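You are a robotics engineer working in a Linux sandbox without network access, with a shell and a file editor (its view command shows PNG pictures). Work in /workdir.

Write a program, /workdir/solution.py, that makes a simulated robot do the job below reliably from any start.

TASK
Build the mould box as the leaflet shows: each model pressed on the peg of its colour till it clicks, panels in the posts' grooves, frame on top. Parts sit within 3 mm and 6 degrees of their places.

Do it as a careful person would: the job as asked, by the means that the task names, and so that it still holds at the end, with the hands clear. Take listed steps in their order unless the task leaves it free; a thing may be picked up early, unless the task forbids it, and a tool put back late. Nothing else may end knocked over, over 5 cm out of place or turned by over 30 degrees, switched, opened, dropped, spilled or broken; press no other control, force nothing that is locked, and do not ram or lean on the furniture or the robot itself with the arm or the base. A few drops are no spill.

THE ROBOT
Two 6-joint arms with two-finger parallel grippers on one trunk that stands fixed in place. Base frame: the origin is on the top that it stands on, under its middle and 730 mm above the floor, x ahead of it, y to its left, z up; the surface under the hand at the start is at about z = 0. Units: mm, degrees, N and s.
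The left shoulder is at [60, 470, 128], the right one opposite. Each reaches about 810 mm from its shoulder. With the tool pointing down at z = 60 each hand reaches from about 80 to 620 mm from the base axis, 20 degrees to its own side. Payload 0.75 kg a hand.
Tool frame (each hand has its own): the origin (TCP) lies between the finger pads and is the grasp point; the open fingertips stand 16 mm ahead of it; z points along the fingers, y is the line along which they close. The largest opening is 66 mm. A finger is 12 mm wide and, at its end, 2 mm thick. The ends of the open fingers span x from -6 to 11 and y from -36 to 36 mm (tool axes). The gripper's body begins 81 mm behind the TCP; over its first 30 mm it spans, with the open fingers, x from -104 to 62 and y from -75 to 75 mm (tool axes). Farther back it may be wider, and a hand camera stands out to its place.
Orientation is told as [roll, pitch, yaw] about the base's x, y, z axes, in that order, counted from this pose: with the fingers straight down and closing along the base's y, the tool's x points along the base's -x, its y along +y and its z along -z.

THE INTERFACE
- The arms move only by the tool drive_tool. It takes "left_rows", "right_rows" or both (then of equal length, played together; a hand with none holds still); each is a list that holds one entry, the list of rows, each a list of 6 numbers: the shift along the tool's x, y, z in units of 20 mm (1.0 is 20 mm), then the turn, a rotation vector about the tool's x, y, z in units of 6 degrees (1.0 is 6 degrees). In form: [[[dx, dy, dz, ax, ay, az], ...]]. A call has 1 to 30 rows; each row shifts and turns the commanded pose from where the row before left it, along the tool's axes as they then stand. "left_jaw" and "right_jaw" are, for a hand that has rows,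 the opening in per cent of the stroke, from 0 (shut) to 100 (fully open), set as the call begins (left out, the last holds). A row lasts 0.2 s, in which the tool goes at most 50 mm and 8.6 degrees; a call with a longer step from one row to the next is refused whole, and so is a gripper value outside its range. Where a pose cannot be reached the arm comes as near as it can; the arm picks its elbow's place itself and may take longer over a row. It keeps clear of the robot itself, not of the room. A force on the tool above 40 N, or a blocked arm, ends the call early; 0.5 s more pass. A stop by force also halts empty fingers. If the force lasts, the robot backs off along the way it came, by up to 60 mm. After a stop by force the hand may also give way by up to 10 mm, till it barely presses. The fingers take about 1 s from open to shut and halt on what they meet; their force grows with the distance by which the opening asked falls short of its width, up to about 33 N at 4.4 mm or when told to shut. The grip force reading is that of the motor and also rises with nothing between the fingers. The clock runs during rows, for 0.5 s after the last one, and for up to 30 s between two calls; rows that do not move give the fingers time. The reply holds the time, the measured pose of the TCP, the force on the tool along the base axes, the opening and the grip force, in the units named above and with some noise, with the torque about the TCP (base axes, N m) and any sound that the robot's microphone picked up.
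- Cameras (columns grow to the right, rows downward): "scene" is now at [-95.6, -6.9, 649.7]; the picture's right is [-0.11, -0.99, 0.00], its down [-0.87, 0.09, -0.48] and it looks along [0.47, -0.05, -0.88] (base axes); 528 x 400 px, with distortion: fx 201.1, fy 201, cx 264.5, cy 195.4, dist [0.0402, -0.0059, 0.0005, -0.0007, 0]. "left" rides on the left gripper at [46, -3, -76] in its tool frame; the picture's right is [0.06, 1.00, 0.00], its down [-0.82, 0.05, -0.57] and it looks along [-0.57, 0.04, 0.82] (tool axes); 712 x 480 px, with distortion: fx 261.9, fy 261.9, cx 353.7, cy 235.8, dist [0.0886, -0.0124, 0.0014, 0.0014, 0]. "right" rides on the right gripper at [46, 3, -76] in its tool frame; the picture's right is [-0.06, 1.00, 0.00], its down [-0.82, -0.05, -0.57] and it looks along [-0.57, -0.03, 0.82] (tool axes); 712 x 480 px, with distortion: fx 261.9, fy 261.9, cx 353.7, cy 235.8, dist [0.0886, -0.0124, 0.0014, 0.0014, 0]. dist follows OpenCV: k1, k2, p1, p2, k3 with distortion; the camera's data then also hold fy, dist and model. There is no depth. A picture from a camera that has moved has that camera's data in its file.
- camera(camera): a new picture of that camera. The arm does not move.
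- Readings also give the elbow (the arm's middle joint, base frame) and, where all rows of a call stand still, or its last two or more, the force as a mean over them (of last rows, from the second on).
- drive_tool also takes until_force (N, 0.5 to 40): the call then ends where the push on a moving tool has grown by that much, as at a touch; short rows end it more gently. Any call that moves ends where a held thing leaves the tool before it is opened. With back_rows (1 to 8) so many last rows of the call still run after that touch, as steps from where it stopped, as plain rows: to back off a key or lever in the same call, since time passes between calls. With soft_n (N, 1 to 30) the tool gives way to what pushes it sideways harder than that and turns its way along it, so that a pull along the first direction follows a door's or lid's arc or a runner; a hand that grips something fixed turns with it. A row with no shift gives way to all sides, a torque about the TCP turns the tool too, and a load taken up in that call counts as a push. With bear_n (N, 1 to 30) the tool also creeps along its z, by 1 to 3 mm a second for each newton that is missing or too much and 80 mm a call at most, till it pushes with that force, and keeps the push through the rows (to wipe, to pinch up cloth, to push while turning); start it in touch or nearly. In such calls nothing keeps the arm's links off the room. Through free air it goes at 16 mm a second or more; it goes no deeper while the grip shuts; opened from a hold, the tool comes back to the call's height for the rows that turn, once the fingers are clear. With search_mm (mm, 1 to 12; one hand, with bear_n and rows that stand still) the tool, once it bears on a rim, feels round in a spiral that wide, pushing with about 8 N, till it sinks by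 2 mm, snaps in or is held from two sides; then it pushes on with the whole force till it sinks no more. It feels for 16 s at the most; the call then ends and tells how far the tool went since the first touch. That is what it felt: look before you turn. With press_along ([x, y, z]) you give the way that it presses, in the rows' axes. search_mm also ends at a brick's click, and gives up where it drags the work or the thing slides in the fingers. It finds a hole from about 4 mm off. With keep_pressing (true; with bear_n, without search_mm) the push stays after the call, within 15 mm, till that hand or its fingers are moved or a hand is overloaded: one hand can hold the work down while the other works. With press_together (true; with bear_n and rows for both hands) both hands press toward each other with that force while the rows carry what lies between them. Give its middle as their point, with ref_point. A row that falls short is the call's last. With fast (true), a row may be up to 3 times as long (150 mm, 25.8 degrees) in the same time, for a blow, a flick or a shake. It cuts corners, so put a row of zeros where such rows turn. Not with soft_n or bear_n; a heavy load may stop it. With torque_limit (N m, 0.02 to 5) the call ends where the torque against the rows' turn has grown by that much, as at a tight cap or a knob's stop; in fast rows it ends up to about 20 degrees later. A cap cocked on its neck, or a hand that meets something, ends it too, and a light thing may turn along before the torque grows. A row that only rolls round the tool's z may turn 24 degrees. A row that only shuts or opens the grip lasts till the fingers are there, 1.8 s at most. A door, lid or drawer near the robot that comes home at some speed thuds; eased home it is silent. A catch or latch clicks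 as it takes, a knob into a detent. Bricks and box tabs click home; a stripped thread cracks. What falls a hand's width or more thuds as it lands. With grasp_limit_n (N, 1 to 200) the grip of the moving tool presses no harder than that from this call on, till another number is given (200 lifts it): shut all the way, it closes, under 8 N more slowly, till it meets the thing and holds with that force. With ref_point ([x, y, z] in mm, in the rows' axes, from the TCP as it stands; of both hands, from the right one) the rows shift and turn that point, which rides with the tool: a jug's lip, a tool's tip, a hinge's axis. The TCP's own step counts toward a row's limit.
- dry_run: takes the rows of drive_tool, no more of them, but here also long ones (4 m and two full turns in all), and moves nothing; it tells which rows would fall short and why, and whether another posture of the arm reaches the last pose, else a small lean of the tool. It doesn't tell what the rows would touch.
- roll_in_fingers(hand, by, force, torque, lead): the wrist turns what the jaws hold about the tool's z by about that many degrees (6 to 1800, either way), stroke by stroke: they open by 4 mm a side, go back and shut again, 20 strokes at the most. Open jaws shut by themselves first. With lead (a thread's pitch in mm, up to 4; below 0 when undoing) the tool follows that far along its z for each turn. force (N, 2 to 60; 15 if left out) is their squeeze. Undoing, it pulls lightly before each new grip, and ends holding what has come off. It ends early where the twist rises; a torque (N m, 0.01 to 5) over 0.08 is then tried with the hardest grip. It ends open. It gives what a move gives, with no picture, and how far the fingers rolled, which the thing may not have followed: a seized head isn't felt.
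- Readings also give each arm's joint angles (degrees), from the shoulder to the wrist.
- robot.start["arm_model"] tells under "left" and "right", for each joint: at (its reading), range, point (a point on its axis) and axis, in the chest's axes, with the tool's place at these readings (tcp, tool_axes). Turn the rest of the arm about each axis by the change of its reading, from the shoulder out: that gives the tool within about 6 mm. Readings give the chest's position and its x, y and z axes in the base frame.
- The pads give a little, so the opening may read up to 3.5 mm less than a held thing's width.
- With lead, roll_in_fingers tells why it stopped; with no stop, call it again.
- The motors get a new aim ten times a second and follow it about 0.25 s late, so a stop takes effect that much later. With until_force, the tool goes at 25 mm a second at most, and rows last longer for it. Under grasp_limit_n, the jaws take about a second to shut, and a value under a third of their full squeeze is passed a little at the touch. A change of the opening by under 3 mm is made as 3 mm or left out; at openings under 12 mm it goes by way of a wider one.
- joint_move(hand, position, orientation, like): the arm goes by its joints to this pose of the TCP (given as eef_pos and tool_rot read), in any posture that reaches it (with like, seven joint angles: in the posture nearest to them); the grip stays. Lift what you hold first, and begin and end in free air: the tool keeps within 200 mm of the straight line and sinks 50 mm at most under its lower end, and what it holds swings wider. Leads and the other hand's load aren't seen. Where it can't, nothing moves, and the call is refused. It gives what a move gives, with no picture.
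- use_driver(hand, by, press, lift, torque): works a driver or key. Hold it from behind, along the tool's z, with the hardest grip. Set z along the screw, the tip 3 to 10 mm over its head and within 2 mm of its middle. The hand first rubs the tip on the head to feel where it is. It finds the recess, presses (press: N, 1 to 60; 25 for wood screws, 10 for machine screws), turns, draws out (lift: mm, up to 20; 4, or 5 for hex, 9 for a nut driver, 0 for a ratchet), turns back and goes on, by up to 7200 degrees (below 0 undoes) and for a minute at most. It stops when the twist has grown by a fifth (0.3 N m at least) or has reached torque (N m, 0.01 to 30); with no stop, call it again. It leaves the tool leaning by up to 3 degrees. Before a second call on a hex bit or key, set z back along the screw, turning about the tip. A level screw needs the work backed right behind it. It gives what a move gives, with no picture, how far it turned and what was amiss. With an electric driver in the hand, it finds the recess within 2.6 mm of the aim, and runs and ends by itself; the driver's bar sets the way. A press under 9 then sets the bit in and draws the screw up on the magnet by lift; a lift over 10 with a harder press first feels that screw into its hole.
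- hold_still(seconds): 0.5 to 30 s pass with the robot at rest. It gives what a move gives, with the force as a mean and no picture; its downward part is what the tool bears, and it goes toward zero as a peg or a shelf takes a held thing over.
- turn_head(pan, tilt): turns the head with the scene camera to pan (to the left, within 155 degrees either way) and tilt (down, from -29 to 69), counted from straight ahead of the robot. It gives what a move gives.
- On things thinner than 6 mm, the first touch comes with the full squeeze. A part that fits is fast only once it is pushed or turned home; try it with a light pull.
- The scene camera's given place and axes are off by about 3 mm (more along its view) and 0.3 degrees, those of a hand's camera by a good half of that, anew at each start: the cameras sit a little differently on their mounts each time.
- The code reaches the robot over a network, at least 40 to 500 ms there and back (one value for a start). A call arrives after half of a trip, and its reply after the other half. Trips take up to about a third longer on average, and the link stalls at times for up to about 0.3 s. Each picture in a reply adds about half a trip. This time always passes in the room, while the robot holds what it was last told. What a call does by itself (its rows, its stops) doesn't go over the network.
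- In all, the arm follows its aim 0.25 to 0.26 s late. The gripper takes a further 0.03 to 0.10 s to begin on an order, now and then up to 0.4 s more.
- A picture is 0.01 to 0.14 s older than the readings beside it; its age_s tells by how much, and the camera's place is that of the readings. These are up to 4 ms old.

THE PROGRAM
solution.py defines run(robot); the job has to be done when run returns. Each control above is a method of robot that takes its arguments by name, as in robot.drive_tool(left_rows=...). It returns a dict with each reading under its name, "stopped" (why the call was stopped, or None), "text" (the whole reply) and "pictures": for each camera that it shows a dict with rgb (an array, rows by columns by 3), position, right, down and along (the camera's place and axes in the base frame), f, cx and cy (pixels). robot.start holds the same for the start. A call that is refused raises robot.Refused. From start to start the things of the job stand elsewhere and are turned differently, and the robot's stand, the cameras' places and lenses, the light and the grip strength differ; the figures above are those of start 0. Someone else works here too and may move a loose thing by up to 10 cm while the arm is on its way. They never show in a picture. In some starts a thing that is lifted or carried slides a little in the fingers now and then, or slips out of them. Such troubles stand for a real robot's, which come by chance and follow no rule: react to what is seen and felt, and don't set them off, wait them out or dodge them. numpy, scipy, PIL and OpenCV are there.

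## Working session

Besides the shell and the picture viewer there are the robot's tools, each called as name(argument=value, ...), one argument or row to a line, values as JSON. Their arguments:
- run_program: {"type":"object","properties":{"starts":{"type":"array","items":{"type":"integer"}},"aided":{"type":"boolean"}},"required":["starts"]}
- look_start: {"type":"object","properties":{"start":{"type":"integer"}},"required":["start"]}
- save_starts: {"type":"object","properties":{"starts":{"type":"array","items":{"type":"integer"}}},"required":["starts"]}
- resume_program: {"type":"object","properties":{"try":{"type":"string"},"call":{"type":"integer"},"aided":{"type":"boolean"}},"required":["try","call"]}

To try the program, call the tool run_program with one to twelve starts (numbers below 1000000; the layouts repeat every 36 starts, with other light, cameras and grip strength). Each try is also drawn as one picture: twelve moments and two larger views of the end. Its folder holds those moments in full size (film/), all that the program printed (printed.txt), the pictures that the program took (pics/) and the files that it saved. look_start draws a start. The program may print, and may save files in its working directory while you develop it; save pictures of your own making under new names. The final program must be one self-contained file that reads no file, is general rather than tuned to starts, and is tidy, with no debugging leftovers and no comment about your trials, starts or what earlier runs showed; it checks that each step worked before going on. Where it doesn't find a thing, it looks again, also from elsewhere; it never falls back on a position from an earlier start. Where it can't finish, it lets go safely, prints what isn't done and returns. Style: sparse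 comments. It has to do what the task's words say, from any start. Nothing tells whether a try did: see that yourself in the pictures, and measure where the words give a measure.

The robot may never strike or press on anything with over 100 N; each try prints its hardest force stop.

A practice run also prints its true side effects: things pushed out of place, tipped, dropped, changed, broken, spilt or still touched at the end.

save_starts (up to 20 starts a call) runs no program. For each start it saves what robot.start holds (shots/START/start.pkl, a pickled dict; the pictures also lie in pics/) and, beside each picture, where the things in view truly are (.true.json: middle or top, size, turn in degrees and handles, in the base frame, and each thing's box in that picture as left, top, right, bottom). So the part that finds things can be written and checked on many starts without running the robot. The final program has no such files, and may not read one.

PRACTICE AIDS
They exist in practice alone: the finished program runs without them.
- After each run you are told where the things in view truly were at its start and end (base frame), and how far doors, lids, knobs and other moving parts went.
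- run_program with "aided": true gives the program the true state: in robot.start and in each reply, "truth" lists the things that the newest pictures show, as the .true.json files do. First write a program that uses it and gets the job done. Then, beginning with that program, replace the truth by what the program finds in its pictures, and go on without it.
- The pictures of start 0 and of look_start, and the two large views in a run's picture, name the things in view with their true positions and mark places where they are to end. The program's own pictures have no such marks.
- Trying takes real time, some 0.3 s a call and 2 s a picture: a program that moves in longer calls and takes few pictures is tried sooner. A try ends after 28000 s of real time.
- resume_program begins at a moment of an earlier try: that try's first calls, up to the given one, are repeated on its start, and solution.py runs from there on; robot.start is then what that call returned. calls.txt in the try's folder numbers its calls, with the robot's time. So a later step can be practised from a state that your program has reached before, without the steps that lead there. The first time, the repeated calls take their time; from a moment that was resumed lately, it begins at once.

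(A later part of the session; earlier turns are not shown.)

View /workdir/view/m1.png

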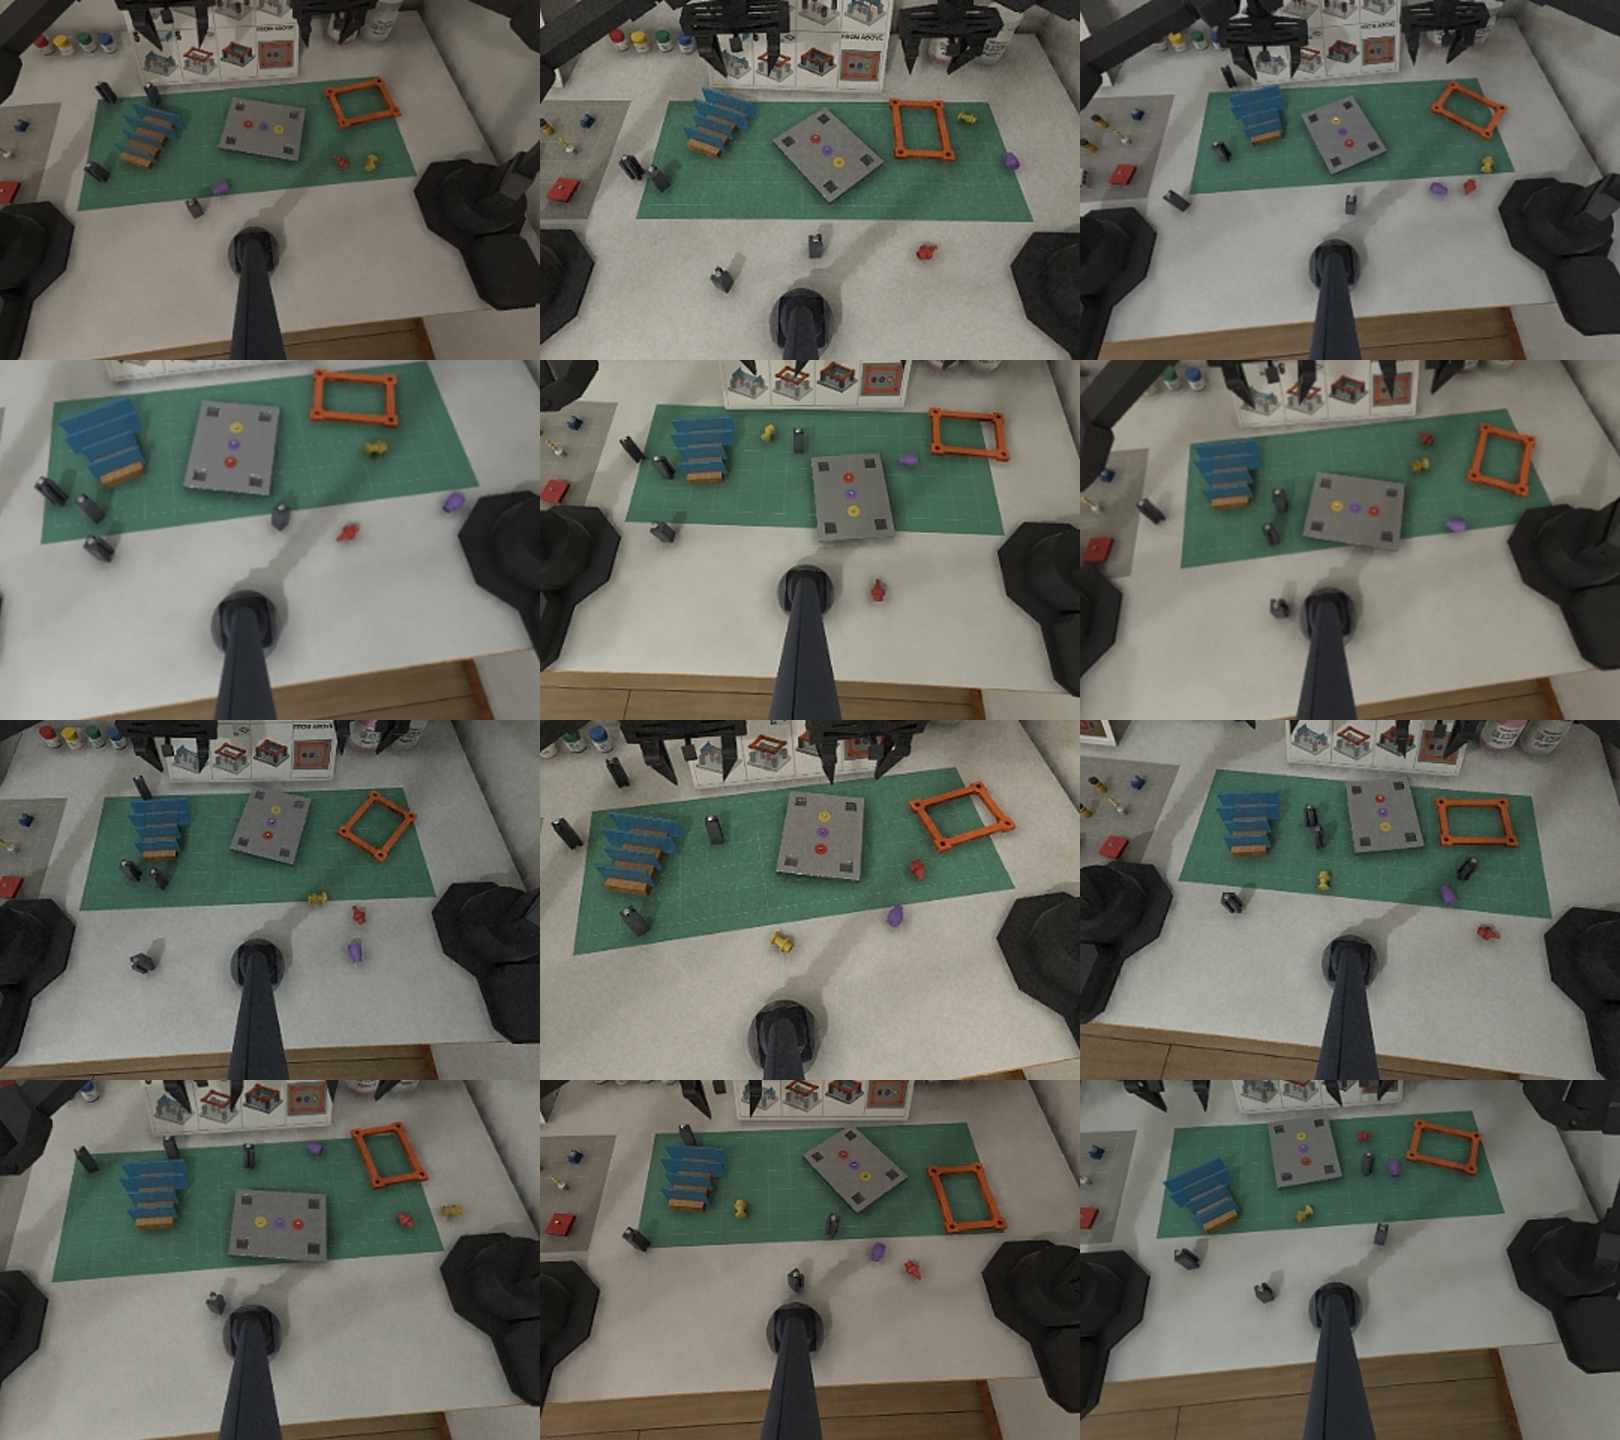

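View /workdir/view/a.png

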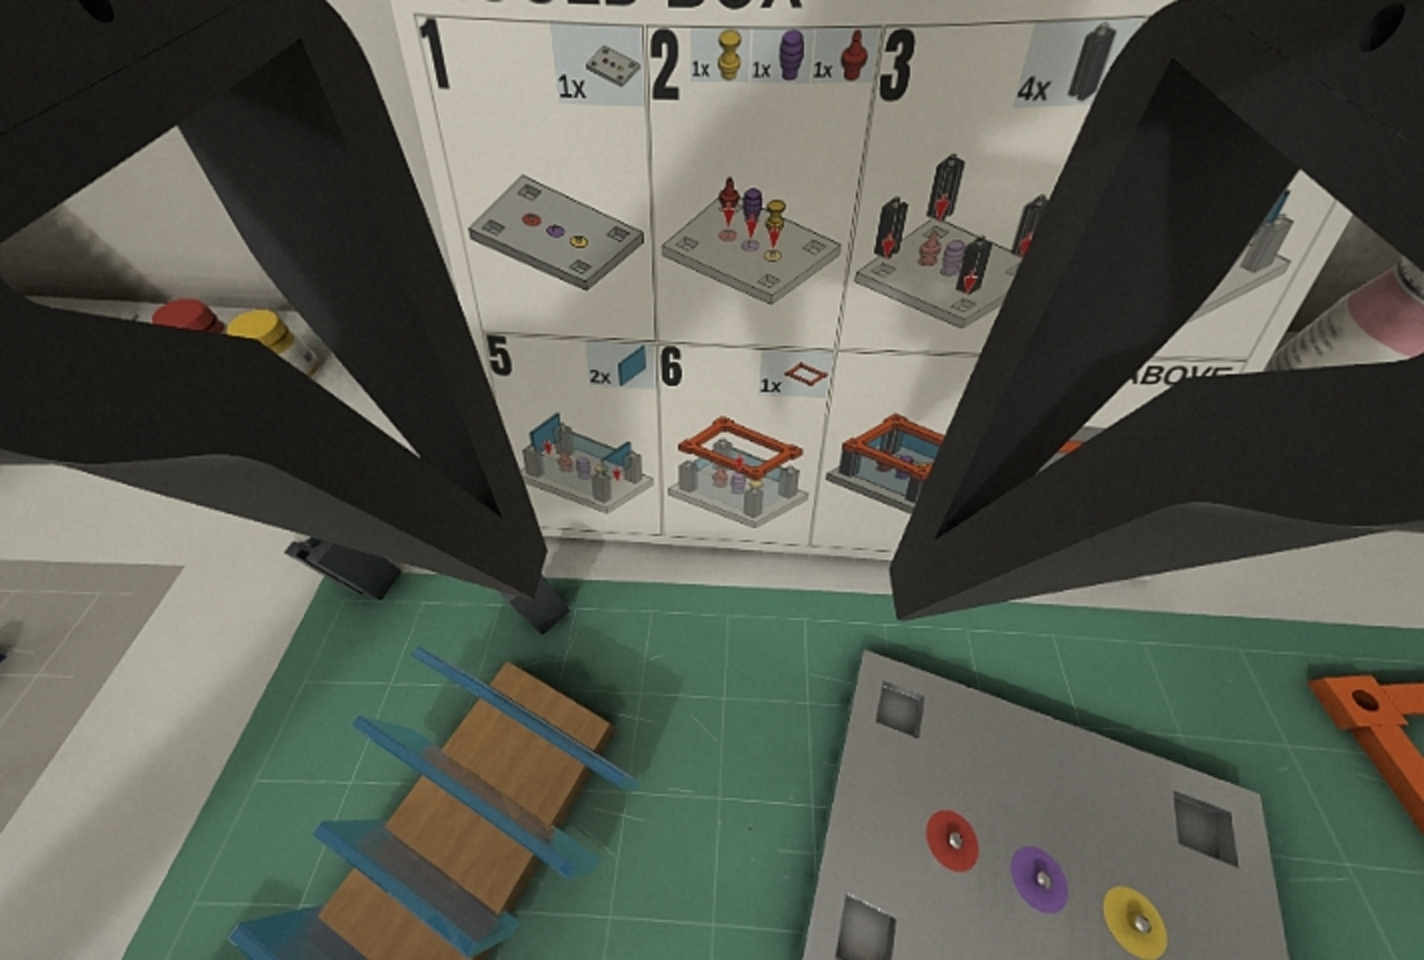

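```bash
cd /workdir; cat > dev/lib0.py <<'E'
import numpy as np, cv2, pickle
from scipy.spatial.transform import Rotation as Rot
R0=np.diag([-1.,1,-1])
def rpy(r,p,y): return Rot.from_euler('xyz',[r,p,y],degrees=True).as_matrix()@R0
def torpy(R): return Rot.from_matrix(R@R0).as_euler('xyz',degrees=True)
LOG=[]
class Arm:
    def __init__(s,robot,side):
        s.robot,s.side=robot,side
        s.read(robot.start); s.cp,s.cR=s.p.copy(),s.R.copy()
    def read(s,r):
        s.r=r; s.p=np.array(r[s.side+'_eef_pos'],float); s.R=rpy(*r[s.side+'_tool_rot'])
    def rows(s,p,R,v=30,w=7):
        rv=Rot.from_matrix(s.cR.T@R).as_rotvec(degrees=True)
        n=int(max(1,np.ceil(np.linalg.norm(p-s.cp)/v),np.ceil(np.linalg.norm(rv)/w)))
        out=[]
        for i in range(n):
            Ri=s.cR@Rot.from_rotvec(rv*i/n,degrees=True).as_matrix()
            out.append([*(Ri.T@(p-s.cp)/n/20),*(rv/n/6)])
        return [[float(x) for x in r] for r in out]
    def drive(s,rows,jaw=None,**k):
        a={s.side+'_rows':[rows]}
        if jaw is not None: a[s.side+'_jaw']=jaw
        r=s.robot.drive_tool(**a,**k); s.read(r); return r
    def go(s,p,R,v=30,w=7,jaw=None,**k):
        p=np.array(p,float)
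        rows=s.rows(p,R,v,w)
        for i in range(0,len(rows),30):
            r=s.drive(rows[i:i+30],jaw,**k)
        s.cp,s.cR=p.copy(),R.copy()
        print(s.side,'t',r['time'],'cmd',p.round(1),torpy(R).round(1),'err',(s.p-p).round(1),Rot.from_matrix(s.R@R.T).as_rotvec(degrees=True).round(1),'F',r[s.side+'_force'],r['stopped'],list(r['pictures']))
        return r
    def snap(s,name):
        r=s.robot.camera(camera=s.side); s.read(r)
        pickle.dump(r,open(name+'.pkl','wb'))
        return r
def things(r):
    return r['truth']
E
cat dev/lib0.py > solution.py; cat >> solution.py <<'E'
def run(robot):
    L,Rr=Arm(robot,'left'),Arm(robot,'right')
    print(type(robot.start['truth']), str(robot.start['truth'])[:600])
    print([a for a in dir(robot) if not a.startswith('__')])
    for i in range(3):
        r=L.go(L.cp,L.cR)
    print(r['text']); print(r.keys())
    Rr.go([300,-300,220],rpy(0,0,0))
    # base
    L.go([300,-50,150],rpy(0,35,0)); L.snap('base0')
    L.go([290,-50,70],rpy(0,35,0)); L.snap('base1')
    L.go([290,-50,60],rpy(0,0,0)); L.snap('base2')
    L.go([290,-50,50],rpy(0,-20,-20)); L.snap('base3')
    L.go([290,50,200],rpy(0,0,0))
    L.go([340,50,180],rpy(0,-35,0)); L.snap('leaf0')
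    L.go([200,200,200],rpy(0,0,0))
    L.go([209,325,140],rpy(0,0,-17)); L.snap('post0')
    L.go([209,325,100],rpy(0,0,-17)); L.snap('post1')
    L.go([209,325,100],rpy(0,0,28)); L.snap('post2')
    L.go([209,325,100],rpy(0,0,-62)); L.snap('post3')
    L.go([209,325,100],rpy(0,0,-107)); L.snap('post4')
    L.go([209,325,110],rpy(0,35,-17)); L.snap('post5')
    L.go([260,240,130],rpy(0,0,-25)); L.snap('pan0')
    L.go([290,225,110],rpy(0,0,-115)); L.snap('pan1')
    Rr.go([349,-316,120],rpy(0,35,0)); Rr.snap('frame0')
    Rr.go([349,-316,50],rpy(0,0,0)); Rr.snap('frame1')
    Rr.go([184,-221,100],rpy(0,0,0));
    Rr.go([184,-221,50],rpy(0,0,39)); Rr.snap('buoy0')
    Rr.go([184,-221,50],rpy(0,0,129)); Rr.snap('buoy1')
    Rr.go([175,-289,50],rpy(0,0,56)); Rr.snap('cap0')
    Rr.go([175,-289,50],rpy(0,0,146)); Rr.snap('cap1')
    Rr.go([175,-289,150],rpy(0,0,56))
E
```

```text
(no output)
```

run_program(
  starts=[0],
  aided=true,
)

```text
start 0: the program crashed; ended at 6 s after 6 calls; force stops 0; side effects: none; picture: runs/004_start0/film.png
truly, at the start (base frame, mm): mould base middle [295.0, -51.0, 12.0], turned -107.0 degrees; corner post middle [412.0, 218.0, 36.0], turned -131.0 degrees; corner post middle [104.0, 114.0, 36.0], turned 111.0 degrees; corner post middle [209.0, 325.0, 36.0], turned -107.0 degrees; corner post middle [428.0, 334.0, 36.0], turned -104.0 degrees; short side panel middle [246.0, 246.0, 34.0], turned -115.0 degrees; short side panel middle [278.0, 231.0, 34.0], turned -115.0 degrees; long side panel middle [311.0, 216.0, 34.0], turned -115.0 degrees; long side panel middle [344.0, 201.0, 34.0], turned -115.0 degrees; tie frame middle [349.0, -316.0, 6.0], turned -82.0 degrees; model buoy middle [184.0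, -221.0, 13.0], turned 39.0 degrees; model cask middle [149.0, 61.0, 11.0], turned 116.0 degrees; model capstan middle [175.0, -289.0, 12.0], turned -34.0 degrees; mould box leaflet middle [555.0, 44.0, 133.0], turned -92.0 degrees; slotted block middle [295.0, 223.0, 11.0], turned -115.0 degrees; silicone tub middle [600.0, -320.0, 65.0], turned -90.0 degrees
truly, at the end (base frame, mm): mould base middle [295.0, -51.0, 12.0], turned -107.0 degrees; corner post middle [412.0, 218.0, 36.0], turned -131.0 degrees; corner post middle [104.0, 114.0, 36.0], turned 111.0 degrees; corner post middle [209.0, 325.0, 36.0], turned -107.0 degrees; corner post middle [428.0, 334.0, 36.0], turned -104.0 degrees; short side panel middle [246.0, 246.0, 34.0], turned -115.0 degrees; short side panel middle [278.0, 231.0, 34.0], turned -115.0 degrees; long side panel middle [311.0, 216.0, 34.0], turned -115.0 degrees; long side panel middle [344.0, 201.0, 34.0], turned -115.0 degrees; tie frame middle [349.0, -316.0, 6.0], turned -82.0 degrees; model buoy middle [184.0, -221.0, 13.0], turned 39.0 degrees; model cask middle [149.0, 61.0, 11.0], turned 116.0 degrees; model capstan middle [175.0, -289.0, 12.0], turned -34.0 degrees; mould box leaflet middle [555.0, 44.0, 133.0], turned -92.0 degrees; slotted block middle [295.0, 223.0, 11.0], turned -115.0 degrees; silicone tub middle [600.0, -320.0, 65.0], turned -90.0 degrees
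] F [2.9, -2.7, 2.8] None []
left t 1.7 cmd [343.2  87.9 255.6] [ 0.5  0.4 -0.1] err [ 0.   0.  -0.1] [0. 0. 0.] F [1.3, -2.9, 2.1] None []
left t 2.6 cmd [343.2  87.9 255.6] [ 0.5  0.4 -0.1] err [ 0.   0.  -0.1] [0. 0. 0.] F [1.8, -2.8, 2.2] None []
time: 2.6
left_eef_pos: [343.2, 87.9, 255.5]
left_tool_rot: [0.5, 0.4, -0.1]
left_force: [1.8, -2.8, 2.2]
left_mean force: [1.68, -2.03, 2.26]
left_moment: [0.14, 0.08, -0.03]
left_grip_width: 66.1
left_grasp_force: 0.0
left_joint angles: [53.4, 27.5, 0.0, 45.4, 0.1, 107.9, 53.4]
left_elbow: [173.9, 315.9, 367.0]
right_eef_pos: [372.8, -189.3, 213.9]
right_tool_rot: [-0.4, 0.5, 0.1]
right_force: [3.1, 3.2, 2.0]
right_mean force: [2.61, 2.27, 2.65]
right_moment: [-0.17, 0.16, 0.01]
right_grip_width: 66.1
right_grasp_force: 0.1
right_joint angles: [41.9, 12.4, 0.0, 76.5, 0.0, 91.7, 41.8]
right_elbow: [151.0, -387.9, 407.9]
left joints allow a turn about the tool's z of: [220.0, -120.0]
chest position: [-0.0, 0.0, 128.0]
chest axes: [[1.0, 0.0, 0.0], [0.0, 1.0, 0.0], [0.0, 0.0, 1.0]]
head pan, tilt: [-6.2, 61.6]
dict_keys(['stopped', 'text', 'time', 'left_eef_pos', 'left_tool_rot', 'left_force', 'left_mean force', 'left_moment', 'left_grip_width', 'left_grasp_force', 'left_joint angles', 'left_elbow', 'right_eef_pos', 'right_tool_rot', 'right_force', 'right_mean force', 'right_moment', 'right_grip_width', 'right_grasp_force', 'right_joint angles', 'right_elbow', "left joints allow a turn about the tool's z of", 'chest position', 'chest axes', 'head pan, tilt', 'truth', 'pictures'])
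right t 4.2 cmd [ 300. -300.  220.] [0. 0. 0.] err [ 2.   3.7 -2. ] [-0.4  0.6  0.2] F [6.3, 4.0, 2.4] None []
left t 5.5 cmd [300. -50. 150.] [ 0. 35.  0.] err [28.3 83.9 67.1] [ -0.6 -22.    0.1] F [-4.3, 4.8, -3.1] None []
Traceback (most recent call last):
  File "solution.py", line 48, in run
    L.go([300,-50,150],rpy(0,35,0)); L.snap('base0')
                                     ~~~~~~^^^^^^^^^
  File "solution.py", line 34, in snap
    r=s.robot.camera(camera=s.side); s.read(r)
                                     ~~~~~~^^^
  File "solution.py", line 12, in read
    s.r=r; s.p=np.array(r[s.side+'_eef_pos'],float); s.R=rpy(*r[s.side+'_tool_rot'])
                        ~^^^^^^^^^^^^^^^^^^^
KeyError: 'left_eef_pos'
```

```bash
cd /workdir; ls -R runs/004_start0; cat runs/004_start0/calls.txt | cut -c1-400; head -c 1800 runs/004_start0/printed.txt
```

```text
runs/004_start0:
calls.txt
film
film.png
pics
printed.txt
solution.py

runs/004_start0/film:
00_0s.png
01_0s.png
02_0s.png
03_5s.png
04_5s.png
05_5s.png
06_5s.png
07_5s.png
08_5s.png
09_6s.png
10_6s.png
11_6s.png

runs/004_start0/pics:
000_left.json
000_left.png
000_right.json
000_right.png
000_scene.json
000_scene.png
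007_left.json
007_left.png
1 0.8 s drive_tool
2 1.7 s drive_tool
3 2.6 s drive_tool
4 4.2 s drive_tool
5 5.5 s drive_tool
6 5.6 s camera
<class 'list'> [{'name': 'mould base', 'centre': [295.0, -51.0, 12.0], 'size': [190.0, 150.0, 23.0], 'yaw': -107.0, 'tilt': 0, 'foot_top_z': [0.0, 23.0]}, {'name': 'corner post', 'centre': [412.0, 218.0, 36.0], 'size': [22.0, 22.0, 71.0], 'yaw': -131.0, 'tilt': 0, 'foot_top_z': [0.0, 71.0]}, {'name': 'corner post', 'centre': [104.0, 114.0, 36.0], 'size': [22.0, 22.0, 71.0], 'yaw': 111.0, 'tilt': 0, 'foot_top_z': [0.0, 71.0]}, {'name': 'corner post', 'centre': [209.0, 325.0, 36.0], 'size': [22.0, 22.0, 71.0], 'yaw': -107.0, 'tilt': 0, 'foot_top_z': [0.0, 71.0]}, {'name': 'corner post', 'centre': [428.0, 334.0
['Refused', '_answer', '_n', 'start']
left t 0.8 cmd [343.2  87.9 255.6] [ 0.5  0.4 -0.1] err [0. 0. 0.] [0. 0. 0.] F [2.9, -2.7, 2.8] None []
left t 1.7 cmd [343.2  87.9 255.6] [ 0.5  0.4 -0.1] err [ 0.   0.  -0.1] [0. 0. 0.] F [1.3, -2.9, 2.1] None []
left t 2.6 cmd [343.2  87.9 255.6] [ 0.5  0.4 -0.1] err [ 0.   0.  -0.1] [0. 0. 0.] F [1.8, -2.8, 2.2] None []
time: 2.6
left_eef_pos: [343.2, 87.9, 255.5]
left_tool_rot: [0.5, 0.4, -0.1]
left_force: [1.8, -2.8, 2.2]
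left_mean force: [1.68, -2.03, 2.26]
left_moment: [0.14, 0.08, -0.03]
left_grip_width: 66.1
left_grasp_force: 0.0
left_joint angles: [53.4, 27.5, 0.0, 45.4, 0.1, 107.9, 53.4]
left_elbow: [173.9, 315.9, 367.0]
right_eef_pos: [372.8, -189.3, 213.9]
right_tool_rot: [-0.4, 0.5, 0.1]
right_force: [3.1, 3.2, 2.0]
right_mean force: [2.61, 2.27, 2.65]
right_moment: [-0.17, 0.16, 0.01]
right_grip_width: 66.1
right_grasp_force: 0.1
right_joint angles: [41.9, 12.4, 0.0, 76.5, 0.0, 91.7, 41.8]
right_elbow: [151.0, -387.9, 407.9]
left joints allow a turn about the tool's z of: [220.0, -120.0]
chest position: [-0.0, 0.0, 128.0]
chest axes: [[1.0, 0.0, 0.0], [0.0, 1.0, 0.0], [0.0, 0.0, 1.0]]
head pan, tilt: [-6.2, 61.6
```

View /workdir/runs/004_start0/film.png

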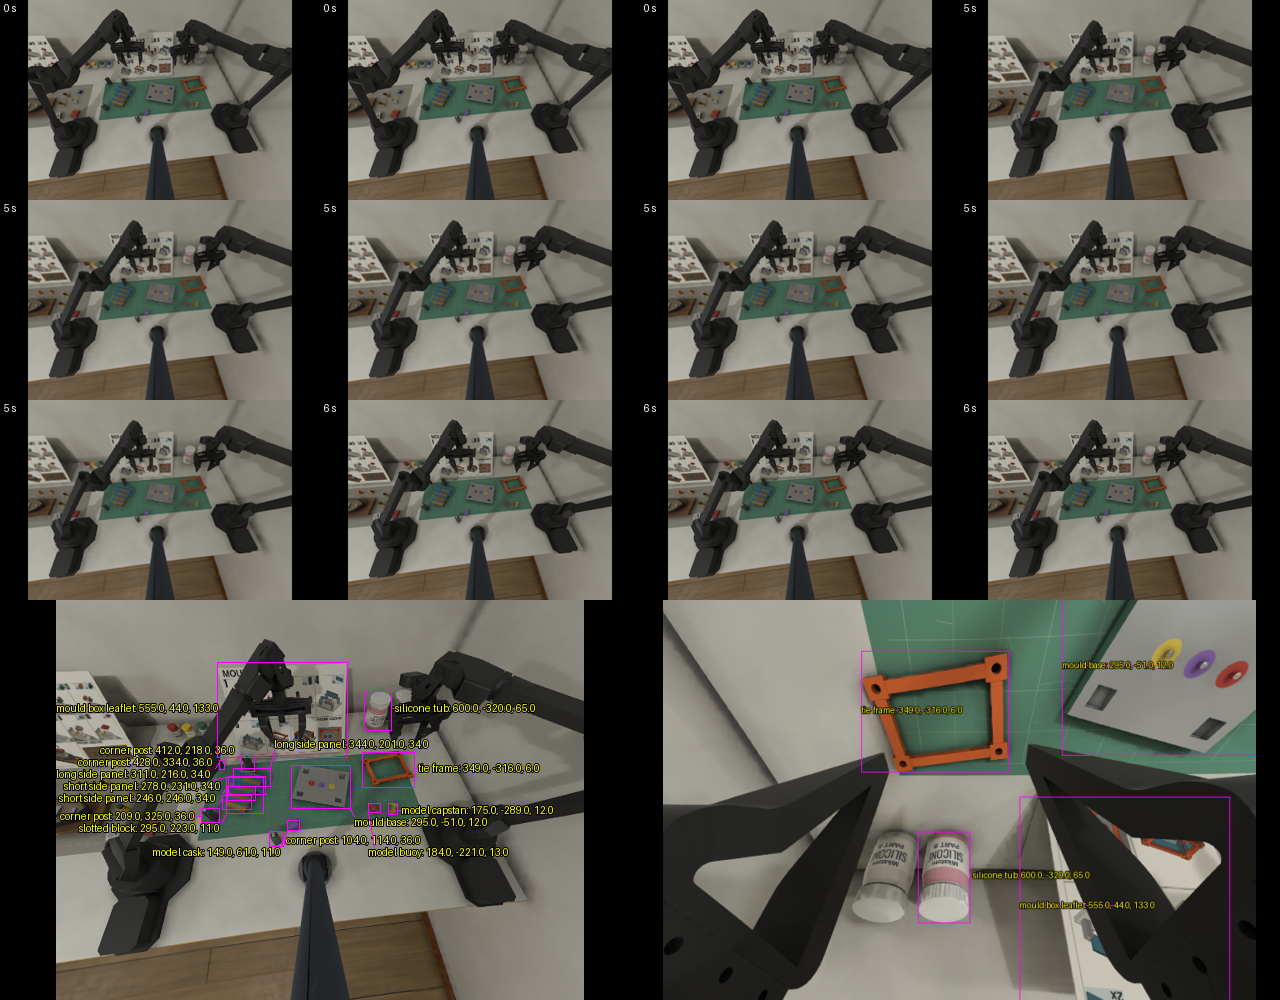

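```bash
cd /workdir; cat >> dev/lib0.py <<'E'
def rx(a): return Rot.from_euler('x',a,degrees=True).as_matrix()
def ry(a): return Rot.from_euler('y',a,degrees=True).as_matrix()
def rz(a): return Rot.from_euler('z',a,degrees=True).as_matrix()
L1,L2,L3,OFF=305.94,300.,199.7,11.31
LIM=np.array([[-175,175],[-104,70],[2,178],[-175,175],[-105,126],[-175,175]])
def fk(side,q):
    s=1 if side=='right' else -1
    S=np.array([60,-470.*s,128])
    A=rz(s*q[0]); B=A@ry(q[1]+q[2])
    w=S+A@ry(q[1]+OFF)@[0,0,L1]+B@[0,0,L2]
    R=B@rz(s*q[3])@ry(q[4])@rz(s*q[5])
    return w+R[:,2]*L3,R
def ik(side,p,R):
    s=1 if side=='right' else -1
    d=np.array(p)-R[:,2]*L3-[60,-470.*s,128]
    D=np.linalg.norm(d)
    if D>L1+L2: return None
    az=np.degrees(np.arctan2(d[1],d[0]))
    b=np.degrees(np.arccos((D*D-L1*L1-L2*L2)/(2*L1*L2)))
    a=np.degrees(np.arctan2(np.hypot(*d[:2]),d[2])-np.arctan2(L2*np.sin(np.radians(b)),L1+L2*np.cos(np.radians(b))))
    q1,q2=a-OFF,b+OFF
    M=(rz(az)@ry(q1+q2)).T@R
    e=Rot.from_matrix(M).as_euler('ZYZ',degrees=True)
    return np.array([s*az,q1,q2,s*e[0],e[1],s*e[2]])
E
cat > dev/t.py <<'E'
import sys; sys.path.insert(0,'dev')
from lib0 import *
np.set_printoptions(precision=1,suppress=True)
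for st in (0,1,12,11):
  d=pickle.load(open(f'shots/{st}/start.pkl','rb'))
  for s in ('left','right'):
    q=np.delete(d[s+'_joint angles'],2)
    p,R=fk(s,q); print(p-d[s+'_eef_pos'],torpy(R)-d[s+'_tool_rot'],ik(s,d[s+'_eef_pos'],rpy(*d[s+'_tool_rot']))-q)
E
python3 dev/t.py
```

```text
[ 0.2  0.  -0.7] [ 0.1  0.2 -0. ] [ 0.  -0.1  0.1 -0.1 -0.1  0.1]
[ 0.2  0.2 -0.6] [-0.1  0.1  0.1] [-0.  -0.2  0.1  0.  -0.1  0.1]
[ 0.2 -0.3 -0.9] [ 0.1  0.1 -0. ] [ 0.  -0.2  0.1 -0.1 -0.1  0. ]
[0.1 0.5 0.3] [ 0.  -0.   0.1] [-0.  -0.1  0.1 -0.  -0.   0.1]
[ 0.3 -0.6 -0.5] [0.1 0.1 0. ] [ 0.  -0.3  0.4 -0.  -0.2 -0. ]
[ 0.4 -0.2 -0.2] [-0.   0.1 -0. ] [ 0.1 -0.1  0.1 -0.  -0.1  0.1]
[ 0.4 -0.7  0.2] [-0.   0.1  0. ] [-0.  -0.2  0.2 -0.1 -0.1 -0. ]
[ 0.5  0.3 -0.2] [ 0.1  0.1 -0.1] [ 0.1 -0.1  0.2 -0.1 -0.  -0. ]
```

```bash
cd /workdir; python3 - <<'E'
s=open('dev/lib0.py').read()
s=s.replace("""r=s.robot.camera(camera=s.side); s.read(r)
        pickle.dump(r,open(name+'.pkl','wb'))""","""r=s.robot.camera(camera=cam or s.side)
        pickle.dump({**s.r,'pictures':r['pictures']},open(name+'.pkl','wb'))""").replace("def snap(s,name):","def snap(s,name,cam=None):")
s=s.replace("        rows=s.rows(p,R,v,w)\n","""        q=ik(s.side,p,R)
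        if q is None or (q<LIM[:,0]).any() or (q>LIM[:,1]).any():
            print('UNREACHABLE',p,torpy(R),q); return s.r
        rows=s.rows(p,R,v,w)
""")
open('dev/lib0.py','w').write(s)
E
cat dev/lib0.py > solution.py; cat >> solution.py <<'E'
def run(robot):
    L,Rr=Arm(robot,'left'),Arm(robot,'right')
    L.go([300,150,200],rpy(0,0,0))
    L.go([380,100,170],rpy(0,-35,-10)); L.snap('leaf0')
    L.go([260,200,200],rpy(0,0,0))
    L.go([209,325,140],rpy(0,0,-17)); 
    L.go([209,325,95],rpy(0,0,-17)); L.snap('post1')
    L.go([209,325,95],rpy(0,0,28)); L.snap('post2')
    L.go([209,325,95],rpy(0,0,73)); L.snap('post3')
    L.go([209,325,95],rpy(0,0,-17));
    L.go([209,325,95],rpy(0,0,-107)); L.snap('post4')
    L.go([209,325,95],rpy(0,0,-152)); L.snap('post5')
    L.go([209,325,100],rpy(0,35,-152)); L.snap('post6')
    L.go([260,240,130],rpy(0,0,-25)); L.snap('pan0')
    L.go([290,225,100],rpy(0,0,-115)); L.snap('pan1')
    L.go([290,225,200],rpy(0,0,0))
    Rr.go([290,-60,100],rpy(0,0,40)); Rr.snap('base0'); 
    Rr.go([290,-60,50],rpy(0,0,73)); Rr.snap('base1')
    Rr.go([290,-60,50],rpy(0,0,-17)); Rr.snap('base2')
    Rr.go([290,-60,45],rpy(0,-25,-17)); Rr.snap('base3')
    Rr.go([290,-60,80],rpy(0,0,-90)); Rr.snap('base4')
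    Rr.go([290,-60,80],rpy(0,35,-90)); Rr.snap('base5')
    Rr.go([290,-60,150],rpy(0,0,0))
    Rr.go([349,-316,100],rpy(0,20,0)); Rr.snap('frame0')
    Rr.go([349,-316,45],rpy(0,0,0)); Rr.snap('frame1')
    Rr.go([184,-221,100],rpy(0,0,0));
    Rr.go([184,-221,50],rpy(0,0,39)); Rr.snap('buoy0')
    Rr.go([184,-221,50],rpy(0,0,129)); Rr.snap('buoy1')
    Rr.go([184,-221,50],rpy(0,0,39));
    Rr.go([184,-221,50],rpy(0,0,-51)); Rr.snap('buoy2')
    Rr.go([175,-289,50],rpy(0,0,-34)); Rr.snap('cap0')
    Rr.go([175,-289,50],rpy(0,0,56)); Rr.snap('cap1')
    Rr.go([175,-289,50],rpy(0,0,146)); Rr.snap('cap2')
    Rr.go([175,-289,150],rpy(0,0,56))
    Rr.go([149,61,150],rpy(0,0,26))
    Rr.go([149,61,50],rpy(0,0,26)); Rr.snap('cask0')
    Rr.go([149,61,50],rpy(0,0,116)); Rr.snap('cask1')
    Rr.go([149,61,150],rpy(0,0,26))
    Rr.go([290,-100,150],rpy(0,0,0))
    L.go([290,150,150],rpy(0,-40,-90)); L.snap('grip0')
E
```

```text
(no output)
```

run_program(
  starts=[0],
)

```text
start 0: the program ran to its end; ended at 99 s after 64 calls; force stops 1, the hardest at 43 N; side effects: none; picture: runs/005_start0/film.png
truly, at the start (base frame, mm): mould base middle [295.0, -51.0, 12.0], turned -107.0 degrees; corner post middle [412.0, 218.0, 36.0], turned -131.0 degrees; corner post middle [104.0, 114.0, 36.0], turned 111.0 degrees; corner post middle [209.0, 325.0, 36.0], turned -107.0 degrees; corner post middle [428.0, 334.0, 36.0], turned -104.0 degrees; short side panel middle [246.0, 246.0, 34.0], turned -115.0 degrees; short side panel middle [278.0, 231.0, 34.0], turned -115.0 degrees; long side panel middle [311.0, 216.0, 34.0], turned -115.0 degrees; long side panel middle [344.0, 201.0, 34.0], turned -115.0 degrees; tie frame middle [349.0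, -316.0, 6.0], turned -82.0 degrees; model buoy middle [184.0, -221.0, 13.0], turned 39.0 degrees; model cask middle [149.0, 61.0, 11.0], turned 116.0 degrees; model capstan middle [175.0, -289.0, 12.0], turned -34.0 degrees; mould box leaflet middle [555.0, 44.0, 133.0], turned -92.0 degrees; slotted block middle [295.0, 223.0, 11.0], turned -115.0 degrees; silicone tub middle [600.0, -320.0, 65.0], turned -90.0 degrees
truly, at the end (base frame, mm): mould base middle [295.0, -51.0, 12.0], turned -107.0 degrees; corner post middle [412.0, 218.0, 36.0], turned -131.0 degrees; corner post middle [104.0, 114.0, 36.0], turned 111.0 degrees; corner post middle [209.0, 325.0, 36.0], turned -107.0 degrees; corner post middle [428.0, 334.0, 36.0], turned -104.0 degrees; short side panel middle [246.0, 246.0, 34.0], turned -115.0 degrees; short side panel middle [278.0, 231.0, 34.0], turned -115.0 degrees; long side panel middle [311.0, 216.0, 34.0], turned -115.0 degrees; long side panel middle [344.0, 201.0, 34.0], turned -115.0 degrees; tie frame middle [349.0, -316.0, 6.0], turned -82.0 degrees; model buoy middle [184.0, -221.0, 13.0], turned 39.0 degrees; model cask middle [149.0, 61.0, 11.0], turned 116.0 degrees; model capstan middle [175.0, -289.0, 12.0], turned -34.0 degrees; slotted block middle [295.0, 223.0, 11.0], turned -115.0 degrees; mould box leaflet middle [555.0, 44.0, 133.0], turned -92.0 degrees; model paint pot middle [612.0, 356.0, 24.0], turned -78.0 degrees
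0.  80.] [  0.  35. -90.] err [-0.5  0.6 -9.7] [-1.6  0.4  0.8] F [5.6, 8.2, -1.3] None []
right t 54.2 cmd [290. -60. 150.] [0. 0. 0.] err [ 0.  -0.9  2.7] [-0.  -0.3 -0.5] F [-5.5, -9.8, -2.7] None []
right t 56.7 cmd [ 349. -316.  100.] [ 0. 20.  0.] err [ 0.9  3.3 -2.1] [ 0.1 -0.2  0.3] F [6.6, 3.3, -1.2] None []
right t 58.2 cmd [ 349. -316.   45.] [0. 0. 0.] err [ 3.1  0.9 -2.6] [-0.2  1.2 -0.2] F [7.3, 3.4, -2.0] None []
right t 60.5 cmd [ 184. -221.  100.] [0. 0. 0.] err [ 1.6 -2.6 -5. ] [-1.1  0.2 -0.3] F [0.7, -0.2, -6.1] None []
right t 62.5 cmd [ 184. -221.   50.] [ 0.  0. 39.] err [2.5 2.3 6.4] [ 0.5 -1.  -0. ] F [-0.1, 1.1, 4.1] None []
right t 66.0 cmd [ 184. -221.   50.] [  0.   0. 129.] err [2.  1.5 4.1] [ 0.3 -0.9 -0.2] F [-0.4, -1.1, 1.8] None []
right t 69.5 cmd [ 184. -221.   50.] [ 0.  0. 39.] err [1.9 1.1 3.7] [ 0.3 -0.8  0.3] F [0.4, 1.2, 2.0] None []
right t 72.7 cmd [ 184. -221.   50.] [  0.   0. -51.] err [1.5 0.6 3.4] [ 0.1 -0.8  0.6] F [-1.4, -2.2, 0.6] None []
right t 74.2 cmd [ 175. -289.   50.] [  0.   0. -34.] err [0.5 1.3 1.3] [-0.1 -0.3  0. ] F [2.6, 7.0, -2.6] None []
right t 77.7 cmd [ 175. -289.   50.] [ 0.  0. 56.] err [ 1.1 -0.1  1.6] [-0.1 -0.5 -0.3] F [0.4, -0.7, -0.7] None []
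right t 81.2 cmd [ 175. -289.   50.] [  0.   0. 146.] err [ 2.5 -0.5  1.5] [-0.  -0.4 -0.1] F [0.6, 1.8, 0.4] None []
right t 84.2 cmd [ 175. -289.  150.] [ 0.  0. 56.] err [  1.4  -1.6 -40. ] [-1.9  1.1 28.8] F [0.7, 1.6, 3.9] stopped in row 11 (right hand): the arm was blocked (upper arm on something outside); the commanded pose is now the measured one []
right t 86.8 cmd [149.  61. 150.] [ 0.  0. 26.] err [-114.9 -138.6  -51.2] [-1.8  0.9 37.1] F [0.6, -10.2, -2.1] None []
right t 87.7 cmd [149.  61.  50.] [ 0.  0. 26.] err [-115.4 -137.9   45.9] [-2.   1.  37.1] F [0.6, -4.0, 0.9] None []
right t 89.9 cmd [149.  61.  50.] [  0.   0. 116.] err [-110.8 -136.3   44.1] [ -2.3   0.1 -13.1] F [4.5, 0.2, -0.5] None []
right t 92.7 cmd [149.  61. 150.] [ 0.  0. 26.] err [-124.6 -151.1  -22. ] [-8.7  2.3 33.8] F [1.3, -2.5, 2.3] stopped in row 10 (right hand): the force on the tool passed its limit at 43 N (the readings are from after the stop) (hand on the robot's body); the commanded pose is now the measured one []
right t 95.1 cmd [ 290. -100.  150.] [0. 0. 0.] err [-62.6 -44.3 -17.7] [-8.8  3.2 33.4] F [-2.0, -2.3, -4.6] None []
left t 98.5 cmd [290. 150. 150.] [  0. -40. -90.] err [ 1.3 -0.5  5.8] [-0.6 -0.5  0.4] F [-0.3, -0.6, 2.9] None []
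```

```bash
cd /workdir; head -24 runs/005_start0/printed.txt; cat > dev/show.py <<'E'
import sys,pickle,cv2,numpy as np
def load(run,n):
    d=pickle.load(open(f'{run}/{n}.pkl','rb')); return d,list(d['pictures'].values())[0]
if __name__=='__main__':
    run=sys.argv[1]; z=float(sys.argv[2]); crop=[int(x) for x in sys.argv[3].split(',')]; nc=int(sys.argv[4])
    ims=[]
    for n in sys.argv[5:]:
        im=load(run,n)[1]['rgb'][crop[1]:crop[3],crop[0]:crop[2],::-1]
        im=(255*(im/255.)**0.7).astype(np.uint8)
        im=cv2.resize(im,None,fx=z,fy=z,interpolation=cv2.INTER_CUBIC); cv2.putText(im,n,(5,15),0,.5,(0,255,255)); ims.append(im)
    while len(ims)%nc: ims.append(ims[0]*0)
    cv2.imwrite('view/a.png',np.vstack([np.hstack(ims[i:i+nc]) for i in range(0,len(ims),nc)]))
E
python3 dev/show.py runs/005_start0 1.7 200,30,510,340 3 post1 post2 post3 post4 post5 post6
```

```text
left t 1.4 cmd [300. 150. 200.] [0. 0. 0.] err [ 0.  -3.1 -5.6] [ 0.9  0.7 -0. ] F [5.6, -9.0, 2.6] None []
left t 3.3 cmd [380. 100. 170.] [  0. -35. -10.] err [0.3 0.9 7.7] [-0.9 -0.2  0.3] F [2.0, -0.7, 4.5] None []
left t 5.4 cmd [260. 200. 200.] [0. 0. 0.] err [ 0.7 -2.  -4.1] [ 0.3 -0.4 -0.1] F [4.7, -6.4, 1.3] None []
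left t 7.0 cmd [209. 325. 140.] [  0.   0. -17.] err [-0.6 -0.6  1. ] [0.  0.1 0.2] F [2.8, -5.6, 2.4] None []
left t 8.1 cmd [209. 325.  95.] [  0.   0. -17.] err [0.2 0.4 7.3] [-0.9 -0.8  0.3] F [-0.5, -0.5, 3.7] None []
left t 10.4 cmd [209. 325.  95.] [ 0.  0. 28.] err [ 0.4 -0.6  2.9] [-1.  -0.5 -0.6] F [-0.4, -0.1, 3.7] None []
left t 12.8 cmd [209. 325.  95.] [ 0.  0. 73.] err [ 0.3 -0.4  2.5] [-0.8 -0.5 -0.1] F [0.2, 0.3, 1.4] None []
left t 16.3 cmd [209. 325.  95.] [  0.   0. -17.] err [-0.3 -0.9  2.2] [-0.8 -0.5  0.7] F [-0.1, 1.1, 1.3] None []
left t 19.5 cmd [209. 325.  95.] [   0.    0. -107.] err [-1.  -1.4  1.9] [-0.9 -0.5  0.2] F [0.7, -1.4, 0.3] None []
left t 21.8 cmd [209. 325.  95.] [   0.    0. -152.] err [-0.5  0.1  2. ] [-0.6 -0.4  0.7] F [0.2, 0.4, -2.3] None []
left t 23.7 cmd [209. 325. 100.] [  -0.   35. -152.] err [-0.6 -1.4  5. ] [-1.9 -0.3  0.5] F [-0.1, 0.2, 2.6] None []
left t 28.4 cmd [260. 240. 130.] [  0.   0. -25.] err [-3.3  1.5  1.5] [-0.  -0.1 -0.5] F [-4.9, 5.5, -1.5] None []
left t 31.9 cmd [290. 225. 100.] [   0.    0. -115.] err [-3.1  1.8  2.8] [-0.2 -0.1  0.3] F [-5.6, 5.0, -0.2] None []
left t 36.2 cmd [290. 225. 200.] [0. 0. 0.] err [ 0.1  0.  -6.8] [ 0.8  0.9 -0.4] F [0.7, 0.3, -4.6] None []
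right t 38.2 cmd [290. -60. 100.] [ 0.  0. 40.] err [-0.9 -4.2  3.2] [-0.4 -0.2 -0.5] F [-4.8, -8.5, -1.0] None []
right t 40.2 cmd [290. -60.  50.] [ 0.  0. 73.] err [0.7 0.6 7.3] [ 0.5 -0.6 -0.2] F [0.4, 1.5, 2.8] None []
right t 43.9 cmd [290. -60.  50.] [  0.   0. -17.] err [ 0.9 -0.4  3.2] [ 0.1 -0.4  0.2] F [-3.6, -6.6, -0.1] None []
right t 45.6 cmd [290. -60.  45.] [  0. -25. -17.] err [1.8 3.2 6.9] [ 1.  -0.3  0.1] F [0.5, 0.5, 2.3] None []
right t 48.7 cmd [290. -60.  80.] [  0.   0. -90.] err [ -0.7  -1.4 -13. ] [-1.8  0.2  0.7] F [5.4, 11.2, 0.2] None []
right t 50.6 cmd [290. -60.  80.] [  0.  35. -90.] err [-0.5  0.6 -9.7] [-1.6  0.4  0.8] F [5.6, 8.2, -1.3] None []
right t 54.2 cmd [290. -60. 150.] [0. 0. 0.] err [ 0.  -0.9  2.7] [-0.  -0.3 -0.5] F [-5.5, -9.8, -2.7] None []
right t 56.7 cmd [ 349. -316.  100.] [ 0. 20.  0.] err [ 0.9  3.3 -2.1] [ 0.1 -0.2  0.3] F [6.6, 3.3, -1.2] None []
right t 58.2 cmd [ 349. -316.   45.] [0. 0. 0.] err [ 3.1  0.9 -2.6] [-0.2  1.2 -0.2] F [7.3, 3.4, -2.0] None []
right t 60.5 cmd [ 184. -221.  100.] [0. 0. 0.] err [ 1.6 -2.6 -5. ] [-1.1  0.2 -0.3] F [0.7, -0.2, -6.1] None []
```

View /workdir/view/a.png

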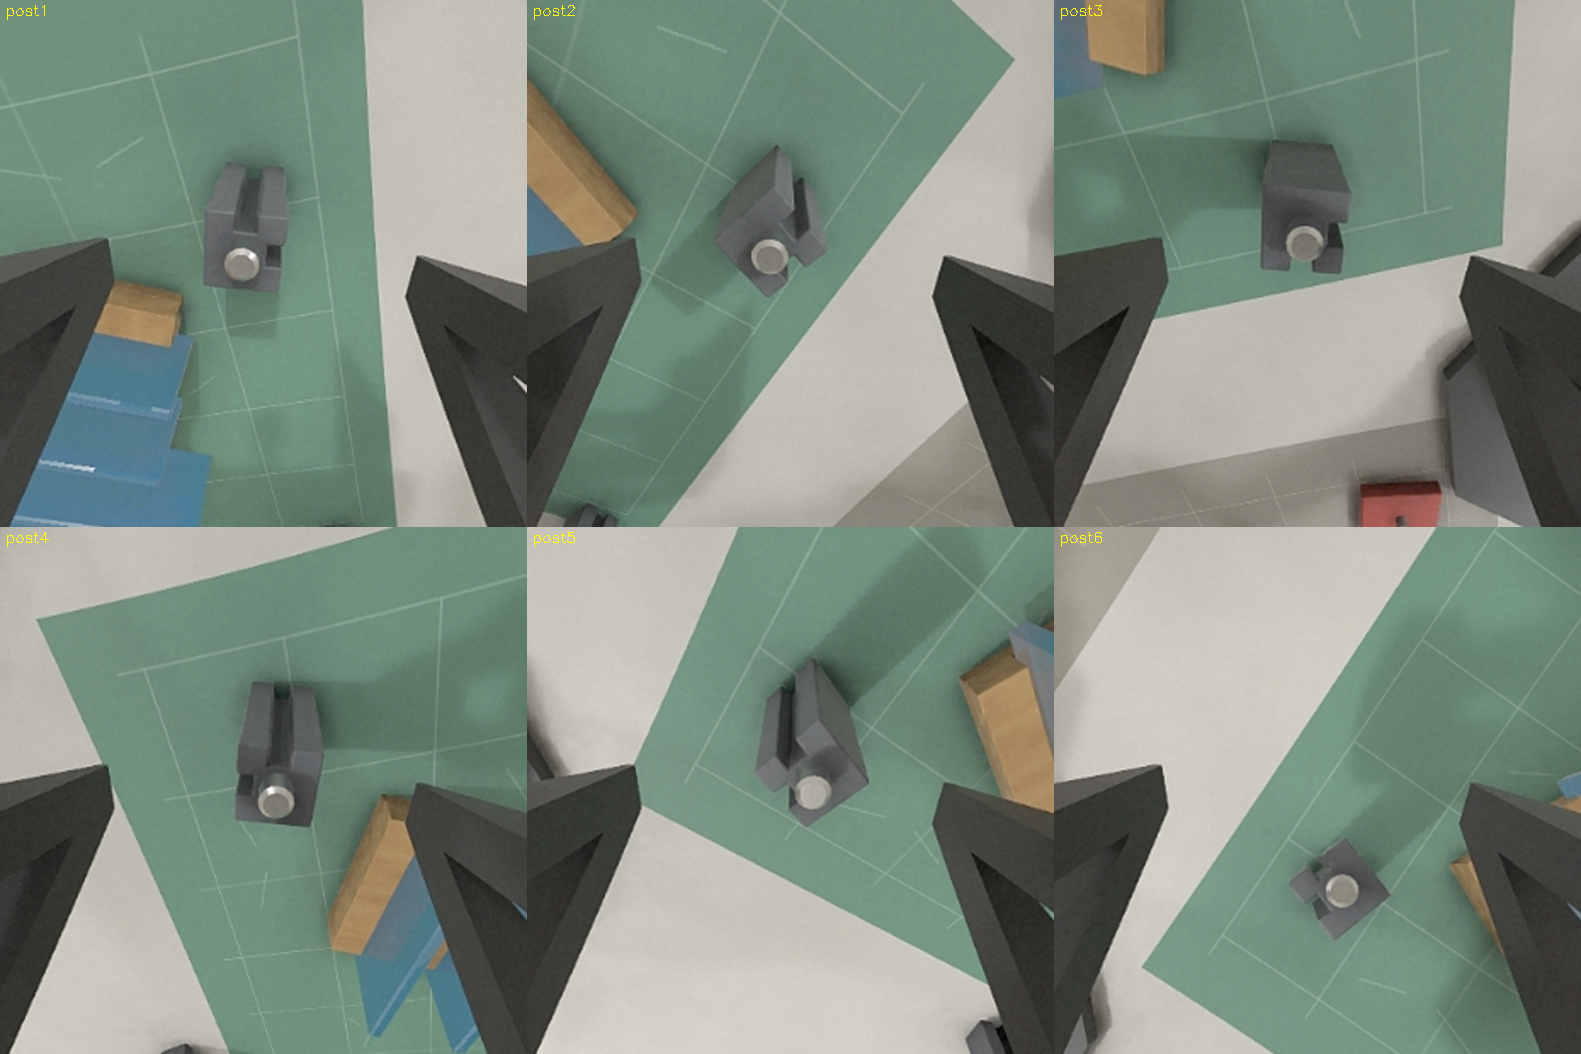

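```bash
cd /workdir; python3 dev/show.py runs/005_start0 1.1 0,0,712,400 2 base0 base1 base3 base5 frame0 frame1 pan0 pan1; cp view/a.png view/b.png;  python3 dev/show.py runs/005_start0 3 270,110,440,260 3 buoy0 buoy1 buoy2 cap0 cap1 cap2
```

```text
(no output)
```

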